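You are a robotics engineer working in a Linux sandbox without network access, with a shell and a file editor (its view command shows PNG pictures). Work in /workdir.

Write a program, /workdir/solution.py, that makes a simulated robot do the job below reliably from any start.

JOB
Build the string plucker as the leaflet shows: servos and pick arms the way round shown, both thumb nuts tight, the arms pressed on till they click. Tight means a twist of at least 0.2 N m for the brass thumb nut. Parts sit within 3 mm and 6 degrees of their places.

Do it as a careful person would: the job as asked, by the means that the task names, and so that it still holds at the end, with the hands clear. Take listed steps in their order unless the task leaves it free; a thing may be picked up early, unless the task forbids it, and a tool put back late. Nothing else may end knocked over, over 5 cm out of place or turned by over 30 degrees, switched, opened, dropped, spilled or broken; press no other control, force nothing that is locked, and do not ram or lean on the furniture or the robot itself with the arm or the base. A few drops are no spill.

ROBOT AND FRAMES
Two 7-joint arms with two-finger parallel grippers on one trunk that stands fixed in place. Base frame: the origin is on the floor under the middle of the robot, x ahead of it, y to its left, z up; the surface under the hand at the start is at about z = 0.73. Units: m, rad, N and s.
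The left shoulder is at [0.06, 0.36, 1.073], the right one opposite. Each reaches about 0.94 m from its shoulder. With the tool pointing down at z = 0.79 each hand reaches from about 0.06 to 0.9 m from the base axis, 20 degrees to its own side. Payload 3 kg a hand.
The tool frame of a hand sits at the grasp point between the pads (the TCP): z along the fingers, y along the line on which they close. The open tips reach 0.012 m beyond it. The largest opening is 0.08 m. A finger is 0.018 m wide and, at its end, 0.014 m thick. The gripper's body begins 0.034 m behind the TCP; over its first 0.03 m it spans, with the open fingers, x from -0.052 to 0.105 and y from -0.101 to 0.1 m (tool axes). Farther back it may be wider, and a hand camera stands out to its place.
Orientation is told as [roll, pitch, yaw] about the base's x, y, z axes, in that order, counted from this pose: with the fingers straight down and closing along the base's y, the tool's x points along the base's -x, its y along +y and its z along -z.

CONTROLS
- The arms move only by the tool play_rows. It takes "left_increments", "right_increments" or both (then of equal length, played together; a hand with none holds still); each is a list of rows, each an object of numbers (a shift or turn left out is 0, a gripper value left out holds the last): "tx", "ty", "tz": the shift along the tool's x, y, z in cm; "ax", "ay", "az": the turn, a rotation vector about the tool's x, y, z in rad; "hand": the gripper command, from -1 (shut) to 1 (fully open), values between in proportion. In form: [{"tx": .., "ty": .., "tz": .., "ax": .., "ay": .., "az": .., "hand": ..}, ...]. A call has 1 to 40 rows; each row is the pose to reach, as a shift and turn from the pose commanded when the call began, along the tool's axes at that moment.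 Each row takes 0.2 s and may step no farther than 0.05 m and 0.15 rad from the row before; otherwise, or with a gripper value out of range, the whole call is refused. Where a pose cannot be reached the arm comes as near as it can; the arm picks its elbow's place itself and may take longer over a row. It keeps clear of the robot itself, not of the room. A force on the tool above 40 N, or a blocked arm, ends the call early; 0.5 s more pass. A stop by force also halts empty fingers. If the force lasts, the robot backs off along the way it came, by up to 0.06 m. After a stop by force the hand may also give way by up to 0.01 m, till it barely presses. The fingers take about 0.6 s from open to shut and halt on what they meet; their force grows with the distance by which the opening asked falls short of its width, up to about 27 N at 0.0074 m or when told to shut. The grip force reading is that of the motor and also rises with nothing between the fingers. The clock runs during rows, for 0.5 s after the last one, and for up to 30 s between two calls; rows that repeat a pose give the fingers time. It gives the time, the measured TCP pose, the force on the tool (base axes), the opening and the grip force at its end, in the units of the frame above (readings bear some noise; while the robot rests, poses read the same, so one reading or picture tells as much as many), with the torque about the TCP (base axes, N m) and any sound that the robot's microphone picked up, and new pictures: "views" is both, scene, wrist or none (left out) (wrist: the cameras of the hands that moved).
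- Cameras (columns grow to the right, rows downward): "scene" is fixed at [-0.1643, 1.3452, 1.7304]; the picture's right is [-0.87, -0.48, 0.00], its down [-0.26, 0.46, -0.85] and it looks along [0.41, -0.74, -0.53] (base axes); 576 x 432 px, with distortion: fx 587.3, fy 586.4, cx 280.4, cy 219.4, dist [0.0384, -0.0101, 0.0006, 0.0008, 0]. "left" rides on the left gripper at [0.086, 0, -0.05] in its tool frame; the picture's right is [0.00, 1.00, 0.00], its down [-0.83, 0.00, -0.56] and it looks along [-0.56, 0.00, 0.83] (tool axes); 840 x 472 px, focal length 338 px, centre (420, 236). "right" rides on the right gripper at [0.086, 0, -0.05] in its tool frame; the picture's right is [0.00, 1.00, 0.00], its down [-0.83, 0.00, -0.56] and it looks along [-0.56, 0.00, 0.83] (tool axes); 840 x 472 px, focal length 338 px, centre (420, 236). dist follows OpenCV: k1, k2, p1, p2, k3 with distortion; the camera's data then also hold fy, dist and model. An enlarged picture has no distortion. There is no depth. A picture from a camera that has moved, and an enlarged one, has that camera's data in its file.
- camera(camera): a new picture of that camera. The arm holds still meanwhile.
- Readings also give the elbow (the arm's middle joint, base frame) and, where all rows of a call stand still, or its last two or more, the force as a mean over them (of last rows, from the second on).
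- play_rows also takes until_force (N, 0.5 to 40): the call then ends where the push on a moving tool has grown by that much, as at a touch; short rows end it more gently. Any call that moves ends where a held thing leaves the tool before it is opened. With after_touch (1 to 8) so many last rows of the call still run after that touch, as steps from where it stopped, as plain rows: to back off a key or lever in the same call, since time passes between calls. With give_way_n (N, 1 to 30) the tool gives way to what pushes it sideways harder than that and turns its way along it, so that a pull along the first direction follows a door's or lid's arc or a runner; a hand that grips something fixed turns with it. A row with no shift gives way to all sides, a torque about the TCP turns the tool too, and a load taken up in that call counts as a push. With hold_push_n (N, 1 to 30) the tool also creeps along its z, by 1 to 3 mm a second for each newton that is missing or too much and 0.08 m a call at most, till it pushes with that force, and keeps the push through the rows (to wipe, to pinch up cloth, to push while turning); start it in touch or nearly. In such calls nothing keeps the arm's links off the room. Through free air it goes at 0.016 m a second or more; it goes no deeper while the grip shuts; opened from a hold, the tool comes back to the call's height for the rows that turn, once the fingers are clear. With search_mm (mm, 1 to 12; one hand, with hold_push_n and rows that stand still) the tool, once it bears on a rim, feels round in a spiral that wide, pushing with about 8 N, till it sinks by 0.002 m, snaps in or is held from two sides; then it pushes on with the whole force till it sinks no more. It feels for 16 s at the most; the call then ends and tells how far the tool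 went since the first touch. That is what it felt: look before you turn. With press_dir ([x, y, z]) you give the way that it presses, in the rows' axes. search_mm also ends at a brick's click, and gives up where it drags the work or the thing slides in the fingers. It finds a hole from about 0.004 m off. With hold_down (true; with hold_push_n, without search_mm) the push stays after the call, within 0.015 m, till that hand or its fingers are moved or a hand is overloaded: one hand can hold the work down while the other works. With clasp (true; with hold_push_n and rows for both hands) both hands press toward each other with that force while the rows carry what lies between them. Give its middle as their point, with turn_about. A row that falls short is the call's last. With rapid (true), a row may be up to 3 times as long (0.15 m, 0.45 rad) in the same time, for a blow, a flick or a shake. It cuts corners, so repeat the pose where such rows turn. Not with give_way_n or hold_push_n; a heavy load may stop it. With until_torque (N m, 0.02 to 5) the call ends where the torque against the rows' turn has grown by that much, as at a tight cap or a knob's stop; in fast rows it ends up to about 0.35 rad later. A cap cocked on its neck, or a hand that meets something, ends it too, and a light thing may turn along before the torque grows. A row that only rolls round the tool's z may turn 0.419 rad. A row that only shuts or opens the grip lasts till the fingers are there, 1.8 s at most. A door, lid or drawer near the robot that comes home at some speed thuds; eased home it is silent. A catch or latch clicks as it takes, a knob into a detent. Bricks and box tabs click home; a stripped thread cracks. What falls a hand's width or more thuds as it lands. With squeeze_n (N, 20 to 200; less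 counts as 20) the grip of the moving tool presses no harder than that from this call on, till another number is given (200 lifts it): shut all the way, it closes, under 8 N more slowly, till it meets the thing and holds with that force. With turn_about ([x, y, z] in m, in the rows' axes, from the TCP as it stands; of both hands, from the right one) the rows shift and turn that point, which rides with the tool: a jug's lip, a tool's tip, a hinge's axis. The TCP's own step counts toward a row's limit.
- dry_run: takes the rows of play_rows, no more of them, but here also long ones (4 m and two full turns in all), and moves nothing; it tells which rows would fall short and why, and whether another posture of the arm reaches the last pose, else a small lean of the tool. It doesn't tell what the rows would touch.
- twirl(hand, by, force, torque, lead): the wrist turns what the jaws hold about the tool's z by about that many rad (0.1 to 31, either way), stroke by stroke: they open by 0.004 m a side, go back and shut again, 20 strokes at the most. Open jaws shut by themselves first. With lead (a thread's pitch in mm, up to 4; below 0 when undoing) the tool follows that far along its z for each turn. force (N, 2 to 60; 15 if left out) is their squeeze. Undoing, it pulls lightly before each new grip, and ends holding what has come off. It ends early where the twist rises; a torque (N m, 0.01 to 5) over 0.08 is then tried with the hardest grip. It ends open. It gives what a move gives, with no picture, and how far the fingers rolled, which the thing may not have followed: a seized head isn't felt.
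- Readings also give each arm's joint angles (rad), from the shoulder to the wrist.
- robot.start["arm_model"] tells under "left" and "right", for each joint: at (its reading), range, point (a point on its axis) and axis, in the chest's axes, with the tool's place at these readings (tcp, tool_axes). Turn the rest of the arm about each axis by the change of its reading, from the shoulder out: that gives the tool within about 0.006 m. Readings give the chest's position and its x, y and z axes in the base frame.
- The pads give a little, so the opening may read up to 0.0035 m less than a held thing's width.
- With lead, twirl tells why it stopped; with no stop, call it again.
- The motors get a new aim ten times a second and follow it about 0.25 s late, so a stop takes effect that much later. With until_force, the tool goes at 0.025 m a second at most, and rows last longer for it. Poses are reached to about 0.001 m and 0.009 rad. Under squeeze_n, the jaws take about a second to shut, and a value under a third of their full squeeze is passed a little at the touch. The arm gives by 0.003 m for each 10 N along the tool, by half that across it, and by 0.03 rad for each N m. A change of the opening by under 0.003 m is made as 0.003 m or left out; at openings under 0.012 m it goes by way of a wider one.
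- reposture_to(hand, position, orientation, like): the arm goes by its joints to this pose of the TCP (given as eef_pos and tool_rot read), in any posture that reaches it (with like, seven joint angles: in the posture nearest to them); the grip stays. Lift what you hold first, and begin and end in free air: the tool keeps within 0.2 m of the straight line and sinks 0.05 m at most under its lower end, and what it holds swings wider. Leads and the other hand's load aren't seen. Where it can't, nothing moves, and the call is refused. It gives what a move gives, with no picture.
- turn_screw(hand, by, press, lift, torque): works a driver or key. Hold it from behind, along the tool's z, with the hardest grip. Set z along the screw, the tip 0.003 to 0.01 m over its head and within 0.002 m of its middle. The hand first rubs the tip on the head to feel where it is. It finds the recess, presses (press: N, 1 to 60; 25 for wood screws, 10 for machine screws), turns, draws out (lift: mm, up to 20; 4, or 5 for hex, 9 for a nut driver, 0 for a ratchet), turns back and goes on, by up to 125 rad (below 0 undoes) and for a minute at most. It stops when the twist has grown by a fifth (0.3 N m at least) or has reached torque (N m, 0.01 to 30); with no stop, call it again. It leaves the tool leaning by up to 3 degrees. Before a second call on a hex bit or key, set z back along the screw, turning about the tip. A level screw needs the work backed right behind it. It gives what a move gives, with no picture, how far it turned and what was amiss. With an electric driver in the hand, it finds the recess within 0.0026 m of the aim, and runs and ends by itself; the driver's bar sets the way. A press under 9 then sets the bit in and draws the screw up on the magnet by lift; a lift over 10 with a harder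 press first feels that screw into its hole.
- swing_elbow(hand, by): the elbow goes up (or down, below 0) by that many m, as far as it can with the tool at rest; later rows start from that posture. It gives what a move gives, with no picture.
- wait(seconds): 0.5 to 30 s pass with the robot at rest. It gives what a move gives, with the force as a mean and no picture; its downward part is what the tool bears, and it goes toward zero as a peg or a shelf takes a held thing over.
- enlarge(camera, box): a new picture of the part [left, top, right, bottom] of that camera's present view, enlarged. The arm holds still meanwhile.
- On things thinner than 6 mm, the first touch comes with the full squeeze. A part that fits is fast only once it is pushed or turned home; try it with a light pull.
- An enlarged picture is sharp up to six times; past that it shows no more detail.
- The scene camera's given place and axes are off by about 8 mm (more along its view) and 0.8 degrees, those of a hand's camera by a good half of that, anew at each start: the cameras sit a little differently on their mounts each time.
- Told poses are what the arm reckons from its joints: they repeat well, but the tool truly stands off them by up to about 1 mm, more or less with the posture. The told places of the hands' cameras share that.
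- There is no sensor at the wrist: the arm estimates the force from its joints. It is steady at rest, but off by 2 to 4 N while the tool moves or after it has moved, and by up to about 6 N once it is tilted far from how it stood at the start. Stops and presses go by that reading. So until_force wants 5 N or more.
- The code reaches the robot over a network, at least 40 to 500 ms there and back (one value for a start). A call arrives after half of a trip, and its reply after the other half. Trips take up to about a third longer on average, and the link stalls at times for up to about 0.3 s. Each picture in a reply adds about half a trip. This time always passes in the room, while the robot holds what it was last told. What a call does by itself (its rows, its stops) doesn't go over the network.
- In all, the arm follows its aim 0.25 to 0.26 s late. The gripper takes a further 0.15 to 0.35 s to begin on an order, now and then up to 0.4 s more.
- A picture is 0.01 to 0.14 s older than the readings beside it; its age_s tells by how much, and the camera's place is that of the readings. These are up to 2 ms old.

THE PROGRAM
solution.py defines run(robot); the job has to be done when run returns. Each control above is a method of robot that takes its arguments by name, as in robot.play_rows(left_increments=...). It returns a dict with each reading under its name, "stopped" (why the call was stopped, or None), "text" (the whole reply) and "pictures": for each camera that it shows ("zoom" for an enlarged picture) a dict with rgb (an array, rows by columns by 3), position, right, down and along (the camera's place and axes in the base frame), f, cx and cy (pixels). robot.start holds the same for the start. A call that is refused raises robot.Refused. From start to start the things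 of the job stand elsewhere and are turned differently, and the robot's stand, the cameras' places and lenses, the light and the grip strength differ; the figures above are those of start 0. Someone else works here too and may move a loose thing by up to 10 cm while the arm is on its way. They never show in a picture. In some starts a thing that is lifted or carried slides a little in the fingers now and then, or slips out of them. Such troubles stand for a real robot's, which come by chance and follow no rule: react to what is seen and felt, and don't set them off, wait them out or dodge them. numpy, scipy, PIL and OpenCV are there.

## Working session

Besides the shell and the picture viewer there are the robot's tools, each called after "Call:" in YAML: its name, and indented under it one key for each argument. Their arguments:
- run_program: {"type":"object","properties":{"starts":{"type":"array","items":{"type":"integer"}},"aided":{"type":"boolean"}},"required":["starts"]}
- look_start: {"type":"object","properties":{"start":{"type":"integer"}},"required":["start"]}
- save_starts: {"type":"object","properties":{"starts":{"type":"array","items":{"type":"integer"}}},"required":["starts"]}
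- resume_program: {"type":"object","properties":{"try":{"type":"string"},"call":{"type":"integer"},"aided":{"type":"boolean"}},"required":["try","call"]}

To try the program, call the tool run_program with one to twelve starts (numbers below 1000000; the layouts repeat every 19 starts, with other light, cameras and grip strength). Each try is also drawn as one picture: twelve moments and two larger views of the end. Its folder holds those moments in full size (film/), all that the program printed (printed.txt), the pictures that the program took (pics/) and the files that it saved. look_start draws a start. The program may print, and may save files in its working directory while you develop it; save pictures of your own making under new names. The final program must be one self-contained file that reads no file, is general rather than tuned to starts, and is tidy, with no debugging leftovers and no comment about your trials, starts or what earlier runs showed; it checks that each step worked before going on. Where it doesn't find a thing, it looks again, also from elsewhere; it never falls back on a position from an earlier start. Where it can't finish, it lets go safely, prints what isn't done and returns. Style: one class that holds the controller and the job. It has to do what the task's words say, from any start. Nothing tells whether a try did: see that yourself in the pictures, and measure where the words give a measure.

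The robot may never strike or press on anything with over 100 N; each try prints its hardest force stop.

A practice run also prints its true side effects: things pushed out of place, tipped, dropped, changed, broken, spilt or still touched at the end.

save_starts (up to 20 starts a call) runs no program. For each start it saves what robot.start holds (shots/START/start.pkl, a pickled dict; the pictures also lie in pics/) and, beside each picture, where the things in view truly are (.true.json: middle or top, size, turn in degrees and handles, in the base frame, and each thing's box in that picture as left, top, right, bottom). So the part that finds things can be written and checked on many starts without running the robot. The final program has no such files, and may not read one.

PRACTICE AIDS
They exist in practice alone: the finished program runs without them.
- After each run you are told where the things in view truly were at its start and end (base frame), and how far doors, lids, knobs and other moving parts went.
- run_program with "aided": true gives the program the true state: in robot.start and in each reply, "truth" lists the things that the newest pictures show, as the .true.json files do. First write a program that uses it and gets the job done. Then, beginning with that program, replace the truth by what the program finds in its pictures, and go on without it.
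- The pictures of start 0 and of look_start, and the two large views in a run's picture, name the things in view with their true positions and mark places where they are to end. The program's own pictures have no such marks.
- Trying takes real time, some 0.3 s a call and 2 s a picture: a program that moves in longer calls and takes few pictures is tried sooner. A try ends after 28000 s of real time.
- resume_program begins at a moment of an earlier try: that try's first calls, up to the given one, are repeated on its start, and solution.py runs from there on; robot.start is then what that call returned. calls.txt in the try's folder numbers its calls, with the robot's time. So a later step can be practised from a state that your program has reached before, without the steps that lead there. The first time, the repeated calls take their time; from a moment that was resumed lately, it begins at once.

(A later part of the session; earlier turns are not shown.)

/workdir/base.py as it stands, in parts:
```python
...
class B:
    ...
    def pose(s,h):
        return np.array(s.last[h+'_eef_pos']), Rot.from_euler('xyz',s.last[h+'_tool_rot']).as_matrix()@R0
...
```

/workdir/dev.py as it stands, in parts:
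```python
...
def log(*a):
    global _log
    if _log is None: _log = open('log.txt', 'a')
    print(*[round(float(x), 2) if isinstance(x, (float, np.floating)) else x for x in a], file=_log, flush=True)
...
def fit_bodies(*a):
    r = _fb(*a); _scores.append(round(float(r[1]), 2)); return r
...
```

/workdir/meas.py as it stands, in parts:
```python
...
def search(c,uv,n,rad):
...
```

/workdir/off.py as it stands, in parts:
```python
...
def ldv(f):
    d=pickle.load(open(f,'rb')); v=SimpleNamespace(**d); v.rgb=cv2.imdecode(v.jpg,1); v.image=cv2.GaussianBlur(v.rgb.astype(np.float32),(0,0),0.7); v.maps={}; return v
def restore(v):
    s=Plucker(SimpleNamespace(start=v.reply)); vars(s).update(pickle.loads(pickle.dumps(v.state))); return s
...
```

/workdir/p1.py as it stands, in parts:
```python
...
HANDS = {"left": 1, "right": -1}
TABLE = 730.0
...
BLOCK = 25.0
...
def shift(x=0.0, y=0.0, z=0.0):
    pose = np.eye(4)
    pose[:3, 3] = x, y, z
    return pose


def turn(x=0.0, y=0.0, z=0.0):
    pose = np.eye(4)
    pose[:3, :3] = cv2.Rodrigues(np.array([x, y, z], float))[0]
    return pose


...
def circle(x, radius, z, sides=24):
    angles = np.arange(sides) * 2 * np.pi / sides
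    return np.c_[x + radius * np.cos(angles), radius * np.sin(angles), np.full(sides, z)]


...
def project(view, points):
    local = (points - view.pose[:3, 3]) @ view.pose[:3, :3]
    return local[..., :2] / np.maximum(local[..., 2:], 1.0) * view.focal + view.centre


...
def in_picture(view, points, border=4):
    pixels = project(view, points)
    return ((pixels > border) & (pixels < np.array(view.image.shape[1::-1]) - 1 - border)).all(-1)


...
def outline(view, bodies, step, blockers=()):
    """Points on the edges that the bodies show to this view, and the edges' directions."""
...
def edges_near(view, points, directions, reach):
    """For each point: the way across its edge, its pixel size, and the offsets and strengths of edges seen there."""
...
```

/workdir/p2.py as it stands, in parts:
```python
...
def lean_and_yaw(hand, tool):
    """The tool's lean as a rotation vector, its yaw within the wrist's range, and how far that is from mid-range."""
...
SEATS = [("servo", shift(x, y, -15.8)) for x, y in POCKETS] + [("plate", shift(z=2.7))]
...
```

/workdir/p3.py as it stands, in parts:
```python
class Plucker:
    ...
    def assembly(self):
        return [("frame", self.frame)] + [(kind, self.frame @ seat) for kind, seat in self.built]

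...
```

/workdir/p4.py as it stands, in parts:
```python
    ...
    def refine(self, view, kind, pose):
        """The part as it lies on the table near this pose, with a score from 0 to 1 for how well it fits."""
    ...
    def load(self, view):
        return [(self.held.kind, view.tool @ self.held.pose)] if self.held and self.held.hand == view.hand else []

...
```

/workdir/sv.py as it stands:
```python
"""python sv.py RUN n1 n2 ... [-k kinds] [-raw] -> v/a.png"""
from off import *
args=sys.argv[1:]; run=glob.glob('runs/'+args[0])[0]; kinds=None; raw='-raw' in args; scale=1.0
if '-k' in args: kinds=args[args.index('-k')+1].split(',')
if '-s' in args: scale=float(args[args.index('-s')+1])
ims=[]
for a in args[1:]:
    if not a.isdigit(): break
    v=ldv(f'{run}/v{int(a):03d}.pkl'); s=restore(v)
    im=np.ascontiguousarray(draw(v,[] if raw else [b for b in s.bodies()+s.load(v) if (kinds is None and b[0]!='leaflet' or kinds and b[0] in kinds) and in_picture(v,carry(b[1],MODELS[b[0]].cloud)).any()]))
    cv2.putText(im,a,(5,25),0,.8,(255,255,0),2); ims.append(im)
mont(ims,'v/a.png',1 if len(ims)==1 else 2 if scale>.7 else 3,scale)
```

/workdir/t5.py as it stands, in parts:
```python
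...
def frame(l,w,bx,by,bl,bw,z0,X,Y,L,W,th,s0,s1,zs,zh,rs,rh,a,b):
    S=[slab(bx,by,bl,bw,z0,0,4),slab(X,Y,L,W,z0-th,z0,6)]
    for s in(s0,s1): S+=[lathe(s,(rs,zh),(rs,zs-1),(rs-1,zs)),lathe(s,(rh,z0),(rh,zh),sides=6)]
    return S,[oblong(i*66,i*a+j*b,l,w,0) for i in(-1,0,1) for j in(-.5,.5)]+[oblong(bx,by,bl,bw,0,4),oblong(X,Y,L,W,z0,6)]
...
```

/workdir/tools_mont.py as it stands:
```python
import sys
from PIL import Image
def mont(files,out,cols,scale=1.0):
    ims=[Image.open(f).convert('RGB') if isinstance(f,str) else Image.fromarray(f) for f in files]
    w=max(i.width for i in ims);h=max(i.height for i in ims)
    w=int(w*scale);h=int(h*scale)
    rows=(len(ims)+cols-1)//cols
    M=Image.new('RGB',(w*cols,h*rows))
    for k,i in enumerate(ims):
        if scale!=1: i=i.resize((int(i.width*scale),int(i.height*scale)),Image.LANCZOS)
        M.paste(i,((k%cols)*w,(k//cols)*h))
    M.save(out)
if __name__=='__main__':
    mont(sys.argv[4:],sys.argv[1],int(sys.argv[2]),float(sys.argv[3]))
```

```bash
cd /workdir && export OPENBLAS_NUM_THREADS=1; python sv.py 023_start82 540 546 549 574 621 602 -s 0.66; python - <<'E'
from off import *
for r in sorted(glob.glob('runs/023_*')):
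    o=[]
    for f in sorted(glob.glob(r+'/v*.pkl')):
        d=pickle.load(open(f,'rb')); h=d['hand']; j=d['reply'][h+'_joint angles']; tw=lean_and_yaw(h,d['tool'])[2]
        o.append((HANDS[h],tw,j[6],j[2]))
    o=np.array(o); e=o[:,1]+o[:,2]+o[:,0]*.785
    e=o[:,2]-o[:,1]+o[:,0]*.785 if np.std(e)>.5 else e
    print(r[-2:],'twist',o[:,1].min().round(2),o[:,1].max().round(2),'err',np.percentile(e,[0,5,50,95,100]))
print({h:[j['range'] for j in m['joints']] if 'joints' in m else m for h,m in pickle.load(open('shots/0/start.pkl','rb'))['arm_model'].items()})
E
```

```text
76 twist -2.39 2.66 err [-4.72 -2.26  0.15  1.31  2.88]
77 twist -2.51 2.02 err [-5.29 -5.1   0.05  1.25  3.21]
78 twist -2.5 2.02 err [-5.29 -5.09 -0.13  1.31  3.27]
79 twist -2.05 2.69 err [-4.86 -4.47  0.05  1.19  1.41]
80 twist -2.0 1.98 err [-5.02 -4.11 -0.06  1.1   1.58]
82 twist -2.14 2.54 err [-6.22 -3.97 -0.01  2.3   2.4 ]
84 twist -1.92 2.42 err [-6.25 -4.97  0.07  1.15  1.38]
86 twist -2.7 2.07 err [-5.46 -5.1  -0.31  1.3   3.6 ]
88 twist -2.7 2.45 err [-5.59 -5.37 -0.02  2.33  3.65]
91 twist -2.88 2.69 err [-5.66 -4.74  0.14  0.99  4.15]
{'left': {'at': [0.06946, -0.35832, 0.08221, 2.59757, 0.0384, 0.90268, 0.12305], 'range': [[-2.86234, 2.86234], [-1.72788, 1.72788], [-2.86234, 2.86234], [0.10472, 3.03687], [-2.86234, 2.86234], [-0.57596, 3.12414], [-3.64774, 2.07694]], 'point': [[0.06, 0.36, 0.0], [0.06, 0.36, 0.0], [-0.0505, 0.3677, 0.2959], [0.0258, 0.3556, 0.3248], [0.3751, 0.3092, 0.1512], [0.3751, 0.3092, 0.1512], [0.4623, 0.2983, 0.0441]], 'axis': [[0.0, 0.0, -1.0], [0.0694, 0.9976, 0.0], [0.3498, -0.0243, -0.9365], [0.1458, 0.9889, 0.0288], [-0.7783, 0.0967, 0.6204], [0.1222, 0.9925, -0.0013], [0.0013, 0.0012, 1.0]], 'slides': [False, False, False, False, False, False, False], 'tcp':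 [0.4621, 0.2981, -0.0559], 'tool_axes': [[-1.0, -0.0005, 0.0013], [-0.0005, 1.0, -0.0012], [-0.0013, -0.0012, -1.0]]}, 'right': {'at': [0.18064, 0.25377, 0.08011, 1.98008, -0.02653, 0.90687, 0.27454], 'range': [[-2.86234, 2.86234], [-1.72788, 1.72788], [-2.86234, 2.86234], [0.10472, 3.03687], [-2.86234, 2.86234], [-0.57596, 3.12414], [-3.64774, 2.07694]], 'point': [[0.06, -0.36, 0.0], [0.06, -0.36, 0.0], [0.1381, -0.3457, 0.3059], [0.2152, -0.3249, 0.2852], [0.5561, -0.2313, 0.1141], [0.5561, -0.2313, 0.1141], [0.641, -0.2075, 0.0073]], 'axis': [[0.0, 0.0, 1.0], [-0.1797, 0.9837, 0.0], [0.2471, 0.0451, 0.968], [-0.2553, 0.9666, 0.0201], [0.7592, 0.2133, -0.6149], [-0.2711, 0.9625, -0.0008], [0.0018, -0.0003, -1.0]], 'slides': [False, False, False, False, False, False, False], 'tcp': [0.6412, -0.2075, -0.0927], 'tool_axes': [[-1.0, -0.0001, -0.0018], [-0.0001, 1.0, -0.0003], [0.0018, -0.0003, -1.0]]}}
```

View /workdir/v/a.png

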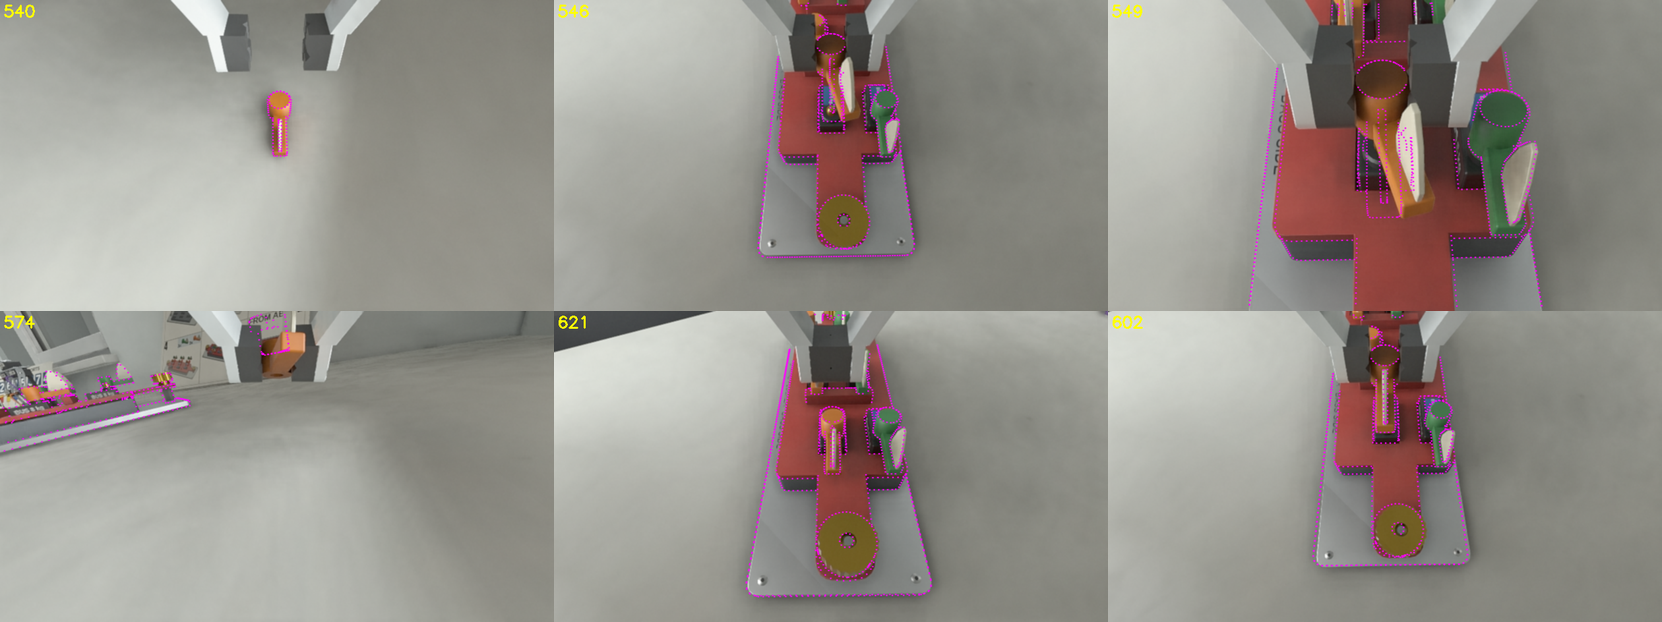

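```bash
cd /workdir && export OPENBLAS_NUM_THREADS=1; cat > st.py <<'E'
from off import *
import re
R=sorted(glob.glob('runs/'+sys.argv[1]+'*')); L=[l for r in R for l in open(r+'/log.txt')]
def arr(s): return np.array([float(x) for x in re.split('[ ,]+',s.strip()) if x])
def br(l): return [arr(x) for x in re.findall(r'\[([-\d., e]+)\]',l)]
P=lambda n,a: print(n,len(a),np.percentile(a,[0,1,5,50,95,100]) if len(a) else '')
kind=None; D={}
for l in L:
    m=re.match(r'#\d+ t=\d+ \d+ (\w)',l)
    if m: kind={'o':'a','g':'a'}.get(m[1],m[1])
    if l.startswith('!!'): continue
    A=lambda k,v: D.setdefault((k,kind),[]).append(v)
    if ' load ' in l: A('load',br(l)[0].max())
    if ' frame [' in l and kind: A('frame',br(l)[0].max())
    if 'pick True' in l: A('pick',float(re.search(r'\)([\d.]+)',l)[1]))
    if 'inserted' in l: A('ins',float(l.split()[-1]))
    if ' inspect [' in l:
        b=br(l); A('insp',b[0].max()); A('side',norm(b[1][:2])); A('yaw',abs(b[1][5]))
        if 'True' in l and (kind!='a' or 'press' in prev2): A('z',b[1][2]); A('lean',norm(b[1][3:5]))
    if 'twists' in l: b=br(l); A('ntw',len(b[0]) if b else 45); b and A('tw',b[0].max())
    if ' press ' in l: A('press',l.split()[-1]=='True')
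    if 'frame [' not in l: prev2=l
for k in sorted(D): P(k,np.array(D[k],float))
E
python st.py 023; python - <<'E'
from off import *
o=[]
for f in sorted(glob.glob('runs/023_*/v*.pkl')):
    d=pickle.load(open(f,'rb')); h=d['hand']; j=d['reply'][h+'_joint angles']; tw=lean_and_yaw(h,d['tool'])[2]
    o.append((j[6]+.785-HANDS[h]*tw,j[2],j[5],-d['tool'][2,2]))
o=np.array(o); print(np.percentile(o,[0,1,5,50,95,99,100],axis=0).T, np.percentile(o[o[:,3]>.99,0],[0,1,99,100]))
E
grep -h "the right tool went" runs/019_start25/log.txt | cut -c150-400
```

```text
('frame', 'a') 237 [0.64 0.72 0.75 0.84 0.92 0.99]
('frame', 'n') 75 [0.58 0.59 0.62 0.78 0.91 0.93]
('frame', 'p') 36 [0.   0.   0.   0.81 0.95 0.96]
('frame', 's') 180 [0.74 0.79 0.83 0.91 0.97 0.99]
('ins', 'a') 54 [0.3  0.41 0.59 1.79 2.67 2.76]
('ins', 'n') 18 [4.2  4.23 4.34 6.34 6.82 6.9 ]
('ins', 'p') 10 [ 0.91  1.47  3.69 11.07 11.85 11.85]
('ins', 's') 60 [-0.76 -0.64 -0.47 -0.07  0.23  4.21]
('insp', 'a') 109 [0.79 0.8  0.89 0.96 0.99 0.99]
('insp', 'n') 36 [0.92 0.92 0.93 0.97 1.   1.  ]
('insp', 'p') 9 [0.83 0.83 0.84 0.89 0.91 0.91]
('insp', 's') 60 [0.75 0.76 0.77 0.89 0.96 0.97]
('lean', 'a') 54 [0.13 0.14 0.16 0.39 0.8  1.  ]
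('lean', 'n') 18 [0.16 0.18 0.26 0.53 1.25 2.41]
('lean', 'p') 9 [0.08 0.08 0.08 0.22 0.47 0.54]
('lean', 's') 60 [0.26 0.27 0.36 0.73 1.23 1.33]
('load', 'a') 126 [0.62 0.67 0.89 0.99 1.   1.  ]
('load', 'n') 41 [0.87 0.88 0.9  0.94 0.98 0.99]
('load', 'p') 21 [0.85 0.85 0.86 0.89 0.93 0.94]
('load', 's') 127 [0.88 0.89 0.9  0.98 1.   1.  ]
('ntw', 'n') 18 [ 4.  4.  4.  8. 45. 45.]
('pick', 'a') 70 [0.83 0.84 0.86 0.93 0.95 0.96]
('pick', 'n') 21 [0.94 0.94 0.96 0.97 0.98 0.98]
('pick', 'p') 11 [0.89 0.89 0.89 0.91 0.94 0.94]
('pick', 's') 71 [0.8  0.8  0.82 0.87 0.91 0.92]
('press', 'a') 55 [0.   0.54 1.   1.   1.   1.  ]
('side', 'a') 109 [0.06 0.08 0.24 0.69 1.35 2.31]
('side', 'n') 36 [0.02 0.03 0.07 0.22 0.47 0.79]
('side', 'p') 9 [0.05 0.05 0.06 0.15 0.49 0.61]
('side', 's') 60 [0.06 0.08 0.15 0.41 0.9  1.19]
('tw', 'n') 16 [0.27 0.27 0.27 0.41 0.47 0.49]
('yaw', 'a') 109 [0.04 0.05 0.08 0.34 1.02 1.71]
('yaw', 'n') 36 [0. 0. 0. 0. 0. 0.]
('yaw', 'p') 9 [0.04 0.04 0.04 0.11 0.28 0.32]
('yaw', 's') 60 [0.   0.01 0.03 0.39 1.18 1.56]
('z', 'a') 54 [-0.38 -0.25  0.16  0.73  1.21  1.52]
('z', 'n') 18 [-0.67 -0.6  -0.3   0.27  1.37  1.41]
('z', 'p') 9 [0.16 0.17 0.21 0.38 0.45 0.45]
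('z', 's') 60 [-1.94 -1.9  -1.58 -0.67  0.    0.14]
[[-2.08 -0.39 -0.26  0.07  0.38  0.53  0.84]
 [-0.82 -0.6  -0.4   0.16  0.59  0.7   0.91]
 [ 0.22  0.27  0.43  0.8   1.51  1.62  1.64]
 [ 0.62  0.83  0.9   1.    1.    1.    1.  ]] [-0.45 -0.38  0.44  0.5 ]
t since the first touch': [-0.0001, -0.0004, -0.015]}
t since the first touch': [0.0002, 0.0006, -0.0001], 'stops so far': '1, the hardest at 40 N'}
```

```bash
cd /workdir && export OPENBLAS_NUM_THREADS=1; grep -A1 twists runs/023_*/log.txt | grep -v "^--\|t=" | sed 's/runs.023_start//; s/.log.txt.//; s/  */ /g; s/0\././g' | cut -c1-230; grep -h -B12 "inserted" runs/023_*/log.txt | grep -A9 " 6 p(" | grep " 6 p(\|inserted" | sed 's/.*cost//; s/False cpu.*//' | tr '\n' ' '; python - <<'E'
from off import *
o=[]
for f in sorted(glob.glob('runs/023_*/v*.pkl')):
    d=pickle.load(open(f,'rb')); h=d['hand']; j=d['reply'][h+'_joint angles']; tw=lean_and_yaw(h,d['tool'])[2]
    if abs(j[6]+.785)>2.6: o.append('%s %.2f %.2f j3 %.1f'%(f[14:21],HANDS[h]*tw,j[6]+.785,j[2]))
print(); print(*o,sep=' | ')
E
```

```text
76 twists 1.1 [ .2 .04 .15 .2 -.06 . .17 .24 .13 -.04 .29 .21 -.05 .15 .18 .09 .17 .04 .23]
76 twists 1.1 [ .07 .24 -.13 -.08 .15 -.22 .2 .17 .3 .49]
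77 twists 1.1 [.21 .4 .08 .08 .19 .01 .11 .16 .29 .38]
77 twists 1.1 [.14 .21 .37 .42 .08 .25]
78 twists 1.1 [ .26 .17 .05 .07 .16 -.03 -.03 .15 .18 .14 .13 .01 .26 .04 .09 .19 .07 .12 .13 .17 .37]
78 twists 1.1 [ .43 .08 .2 .24 .04 -.01 .16 .4 ]
79 twists 1.1 [.36 . .27 .25]
79 twists 1.1 [ .27 .12 .1 .09 .47 .13 -.12 .19 .13 .23]
80 twists 1.1 [-.01 .13 .27 .3 .04 .34]
80 twists 1.1 [ .03 -.07 .01 .02 .01 -.02 -.02 . .04 . .06 .02 .04 .05 .04 -.01 .03 .02 .02 . .04 .09 .12 .08 .06 .08 .05 .06 .1 -.03 .2 .21 .15 .19 .18 .11
80 .14 .24 .39 -.02 .34]
82 twists 1.1 [.22 .18 .41 .32 .07 .25]
82 twists 1.1 [.24 .04 .27 .23]
86 twists 1.1 [ .11 .08 .27 .25 -.08 .19 .19 .24]
86 twists 1.1 [-.02 . . -.03 -.03 . -.04 .03 .05 -.03 -.09 .04 .06 .06 -.03 .03 .04 .05 .11 .09 -.01 -.06 .02 -.01 -.07 .2 .07 -.05 .18 .17 .22 .22 .38 .16 .2 .1
86 .1 .21 -.27 .21 .11 -.21 .1 .41 -.11]
88 twists 1.1 [-.21 .13 .16 .12 .18 .38 .41 .12 .31]
88 twists 1.1 [.42 . .31 .15 .16 .24]
91 twists 1.1 [ .32 -.07 .33 .16 .14 .12 -.1 .26]
91 twists 1.1 [ .23 .34 .07 -.08 .42]
 5.28 w 74 tilt 0.2    #166 inserted 11.27  6.44 w 74 tilt 0.35    #170 inserted 7.25  5.4 w 74 tilt 0.2    #166 inserted 11.85  9.62 w 74 tilt 0.35    #189 inserted 7.09  8.29 w 74 tilt 0.35    #225 inserted 0.91  5.05 w 74 tilt -0.2   5.1 w 74 tilt 0.2    #275 inserted 11.79  5.19 w 74 tilt 0.2    #159 inserted 11.22  11.61 w 8 tilt 0.45   10.55 w 74 tilt 0.45    #238 inserted 10.92  16.18 w 8 tilt 0.55 [ 446.09    6.09  730.     -0.     -0.   -135.01] cpu 61.66  5.35 w 74 tilt 0.2    #175 inserted 7.28 
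88/v173 2.45 2.81 j3 -0.2 | 91/v473 2.88 2.85 j3 -0.1 | 91/v578 2.69 2.75 j3 0.1
```

```bash
cd /workdir && export OPENBLAS_NUM_THREADS=1; grep -h -o "'heard': '[^']*'" runs/023_*/log.txt | sort | uniq -c; cat > t12.py <<'E'
from off import *
import re
rng=np.random.default_rng(0); rows=[]
for r in sorted(glob.glob('runs/023_*')):
    for l in open(r+'/log.txt'):
        m=re.match(r'  #(\d+) frame \[([\d.]+), ([\d.]+)',l)
        if m and .51<max(float(m[2]),float(m[3]))<.72:
            v=ldv(f'{r}/v{int(m[1]):03d}.pkl'); s=restore(v); o=[]; ps=[]
            seat=SEATS[len(s.built)]; ex=[] if s.held else [(seat[0],s.frame@seat[1])]
            level = shift(*s.frame[:2, 3], TABLE + BLOCK) @ turn(z=np.arctan2(s.frame[1, 0], s.frame[0, 0]))
            for t,d in ((.003,0),(.008,0),(.02,0),(.008,8),(.008,16),(.008,33)):
                a=rng.integers(4)*np.pi/2; L=level@shift(d*np.cos(a),d*np.sin(a))
                bodies = [(k, L @ inv(s.frame) @ p) for k, p in [*s.assembly(), *ex]]
                mo,sc,_=fit_bodies([v], bodies, s.load(v), L, [4, 4, 2, t,t, 0.04], 5); o.append(sc); ps.append((mo@L@seat[1])[:3,3])
            print(r[-2:],m[1],np.array(o),ps[1]-ps[0],norm(np.array(ps[3:])-ps[1],axis=1).round())
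E
python t12.py
python - <<'E'
from off import *
import re
o=[]
for r in sorted(glob.glob('runs/023_*')):
    L=open(r+'/log.txt').read().split('\n'); vs=sorted(int(f[-7:-4]) for f in glob.glob(r+'/v*.pkl'))
    for l in L:
        m=re.match(r'  #(\d+) pick True s\((\d+),(-?\d+),(-?\d+)\)([\d.]+) z (\d+)',l)
        if m and int(m[6])<733:
            n=max(k for k in vs if k<int(m[1])); v=ldv(f'{r}/v{n:03d}.pkl'); s=restore(v); p=shift(int(m[2]),int(m[3]),TABLE)@turn(z=int(m[4])/57.3)
            a=s.refine(v,'servo',p).score; b=s.refine(v,'servo',p@turn(z=np.pi)).score
            n=min(k for k in vs if k>int(m[1])); v=ldv(f'{r}/v{n:03d}.pkl'); s=restore(v)
            if s.held:
                (k,q),=s.load(v); c=fit_bodies([v],[(k,q@turn(z=np.pi))],s.assembly(),v.tool,[1.5, 0.7, 1.5, 0.015, 0.05,.04],2.5)[1]
                o.append((a,b,a-b,c))
print(np.percentile(o,[0,5,50,95,100],axis=0).T)
E
```

```text
     54 'heard': 'snap'
76 248 [0.66 0.67 0.67 0.45 0.34 0.45] [-0.07 -0.05 -0.27] [ 5. 12. 32.]
77 322 [0.65 0.68 0.7  0.43 0.53 0.24] [-0.05  0.06  1.72] [ 4. 10. 34.]
77 332 [0.63 0.62 0.62 0.59 0.5  0.45] [-0.07 -0.02  0.25] [ 2. 15. 30.]
78 250 [0.62 0.62 0.62 0.46 0.42 0.39] [-0.03  0.02 -0.12] [ 4. 15. 36.]
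79 305 [0.59 0.57 0.58 0.48 0.36 0.46] [-0.02  0.02  0.22] [ 5. 16. 30.]
79 311 [0.58 0.59 0.59 0.52 0.49 0.45] [-0.02  0.02  0.24] [ 3. 18. 33.]
79 328 [0.64 0.65 0.65 0.36 0.36 0.39] [ 0.03 -0.04 -0.11] [ 2. 15. 33.]
79 331 [0.7  0.67 0.71 0.4  0.38 0.19] [-0.07 -0.12 -0.07] [ 7. 16. 34.]
79 340 [0.59 0.59 0.59 0.5  0.3  0.24] [ 0.01 -0.06 -0.08] [ 2. 14. 33.]
80 348 [0.68 0.7  0.69 0.47 0.38 0.24] [ 0.39 -0.47 -0.27] [ 5. 16. 27.]
80 357 [0.67 0.67 0.68 0.4  0.33 0.33] [-0.07  0.01  0.13] [ 5. 16. 34.]
80 399 [0.66 0.66 0.67 0.66 0.27 0.22] [-0.09  0.17 -0.45] [ 1. 13. 36.]
86 244 [0.66 0.66 0.66 0.66 0.52 0.29] [-0.  0.  0.] [ 0. 14. 33.]
86 289 [0.68 0.68 0.68 0.63 0.49 0.37] [-0.11 -0.02  0.12] [ 6. 12. 31.]
86 301 [0.61 0.62 0.62 0.45 0.35 0.32] [-0.74  0.16 -0.22] [ 6. 15. 38.]
88 334 [0.62 0.62 0.62 0.46 0.4  0.34] [-0.05 -0.02 -0.09] [ 7. 14. 34.]
91 262 [0.62 0.62 0.62 0.33 0.31 0.28] [-0.01 -0.02 -0.03] [ 5. 10. 33.]
91 322 [0.69 0.69 0.69 0.68 0.47 0.35] [-0.02  0.    0.01] [ 0. 15. 33.]
91 460 [0.64 0.64 0.63 0.57 0.29 0.33] [ 0.18 -0.12  0.03] [ 7. 21. 31.]
[[0.79 0.82 0.87 0.91 0.92]
 [0.   0.   0.38 0.6  0.61]
 [0.27 0.29 0.5  0.89 0.91]
 [0.54 0.69 0.76 0.83 0.94]]
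```

```bash
cd /workdir && export OPENBLAS_NUM_THREADS=1; cat > t13.py <<'E'
from off import *
ims=[]
for a in sys.argv[2:]:
    r,n=a.split('/'); v=ldv(f'runs/{sys.argv[1]}_start{r}/v{n}.pkl'); s=restore(v)
    for reach in (5,2): mo,sc,_=fit_bodies([v], s.assembly(), s.load(v), s.frame, [4, 4, 2, .008,.008, 0.04], reach); s.frame=mo@s.frame
    P,D=outline(v,s.assembly(),3*norm(s.frame[:3,3]-v.pose[:3,3])/v.focal,s.load(v)); k=in_picture(v,P); P,D=P[k],D[k]
    ac,size,off,st=edges_near(v,P,D,1); ok=((st>.06)&(abs(off)<np.hypot(.35,.8*size)[:,None])).any(1)
    im=(255*(np.clip(v.image,0,255)/255.)**.7).astype(np.uint8).copy()
    for u,o in zip(project(v,P),ok): cv2.circle(im,tuple(int(x) for x in np.round(u*16)),12,(0,255,0) if o else (255,0,255),-1,cv2.LINE_AA,4)
    ims.append(np.ascontiguousarray(im[::-1,::-1])); print(sc,ok.mean())
mont(ims,'v/a.png',2,1)
E
python t13.py 023 79/305 78/250 91/262 88/334
```

```text
0.5884169884169884 0.5877803557617943
0.607630979498861 0.6097142857142858
0.6080544526375496 0.6160815402038505
0.5963572267920094 0.6005899705014749
```

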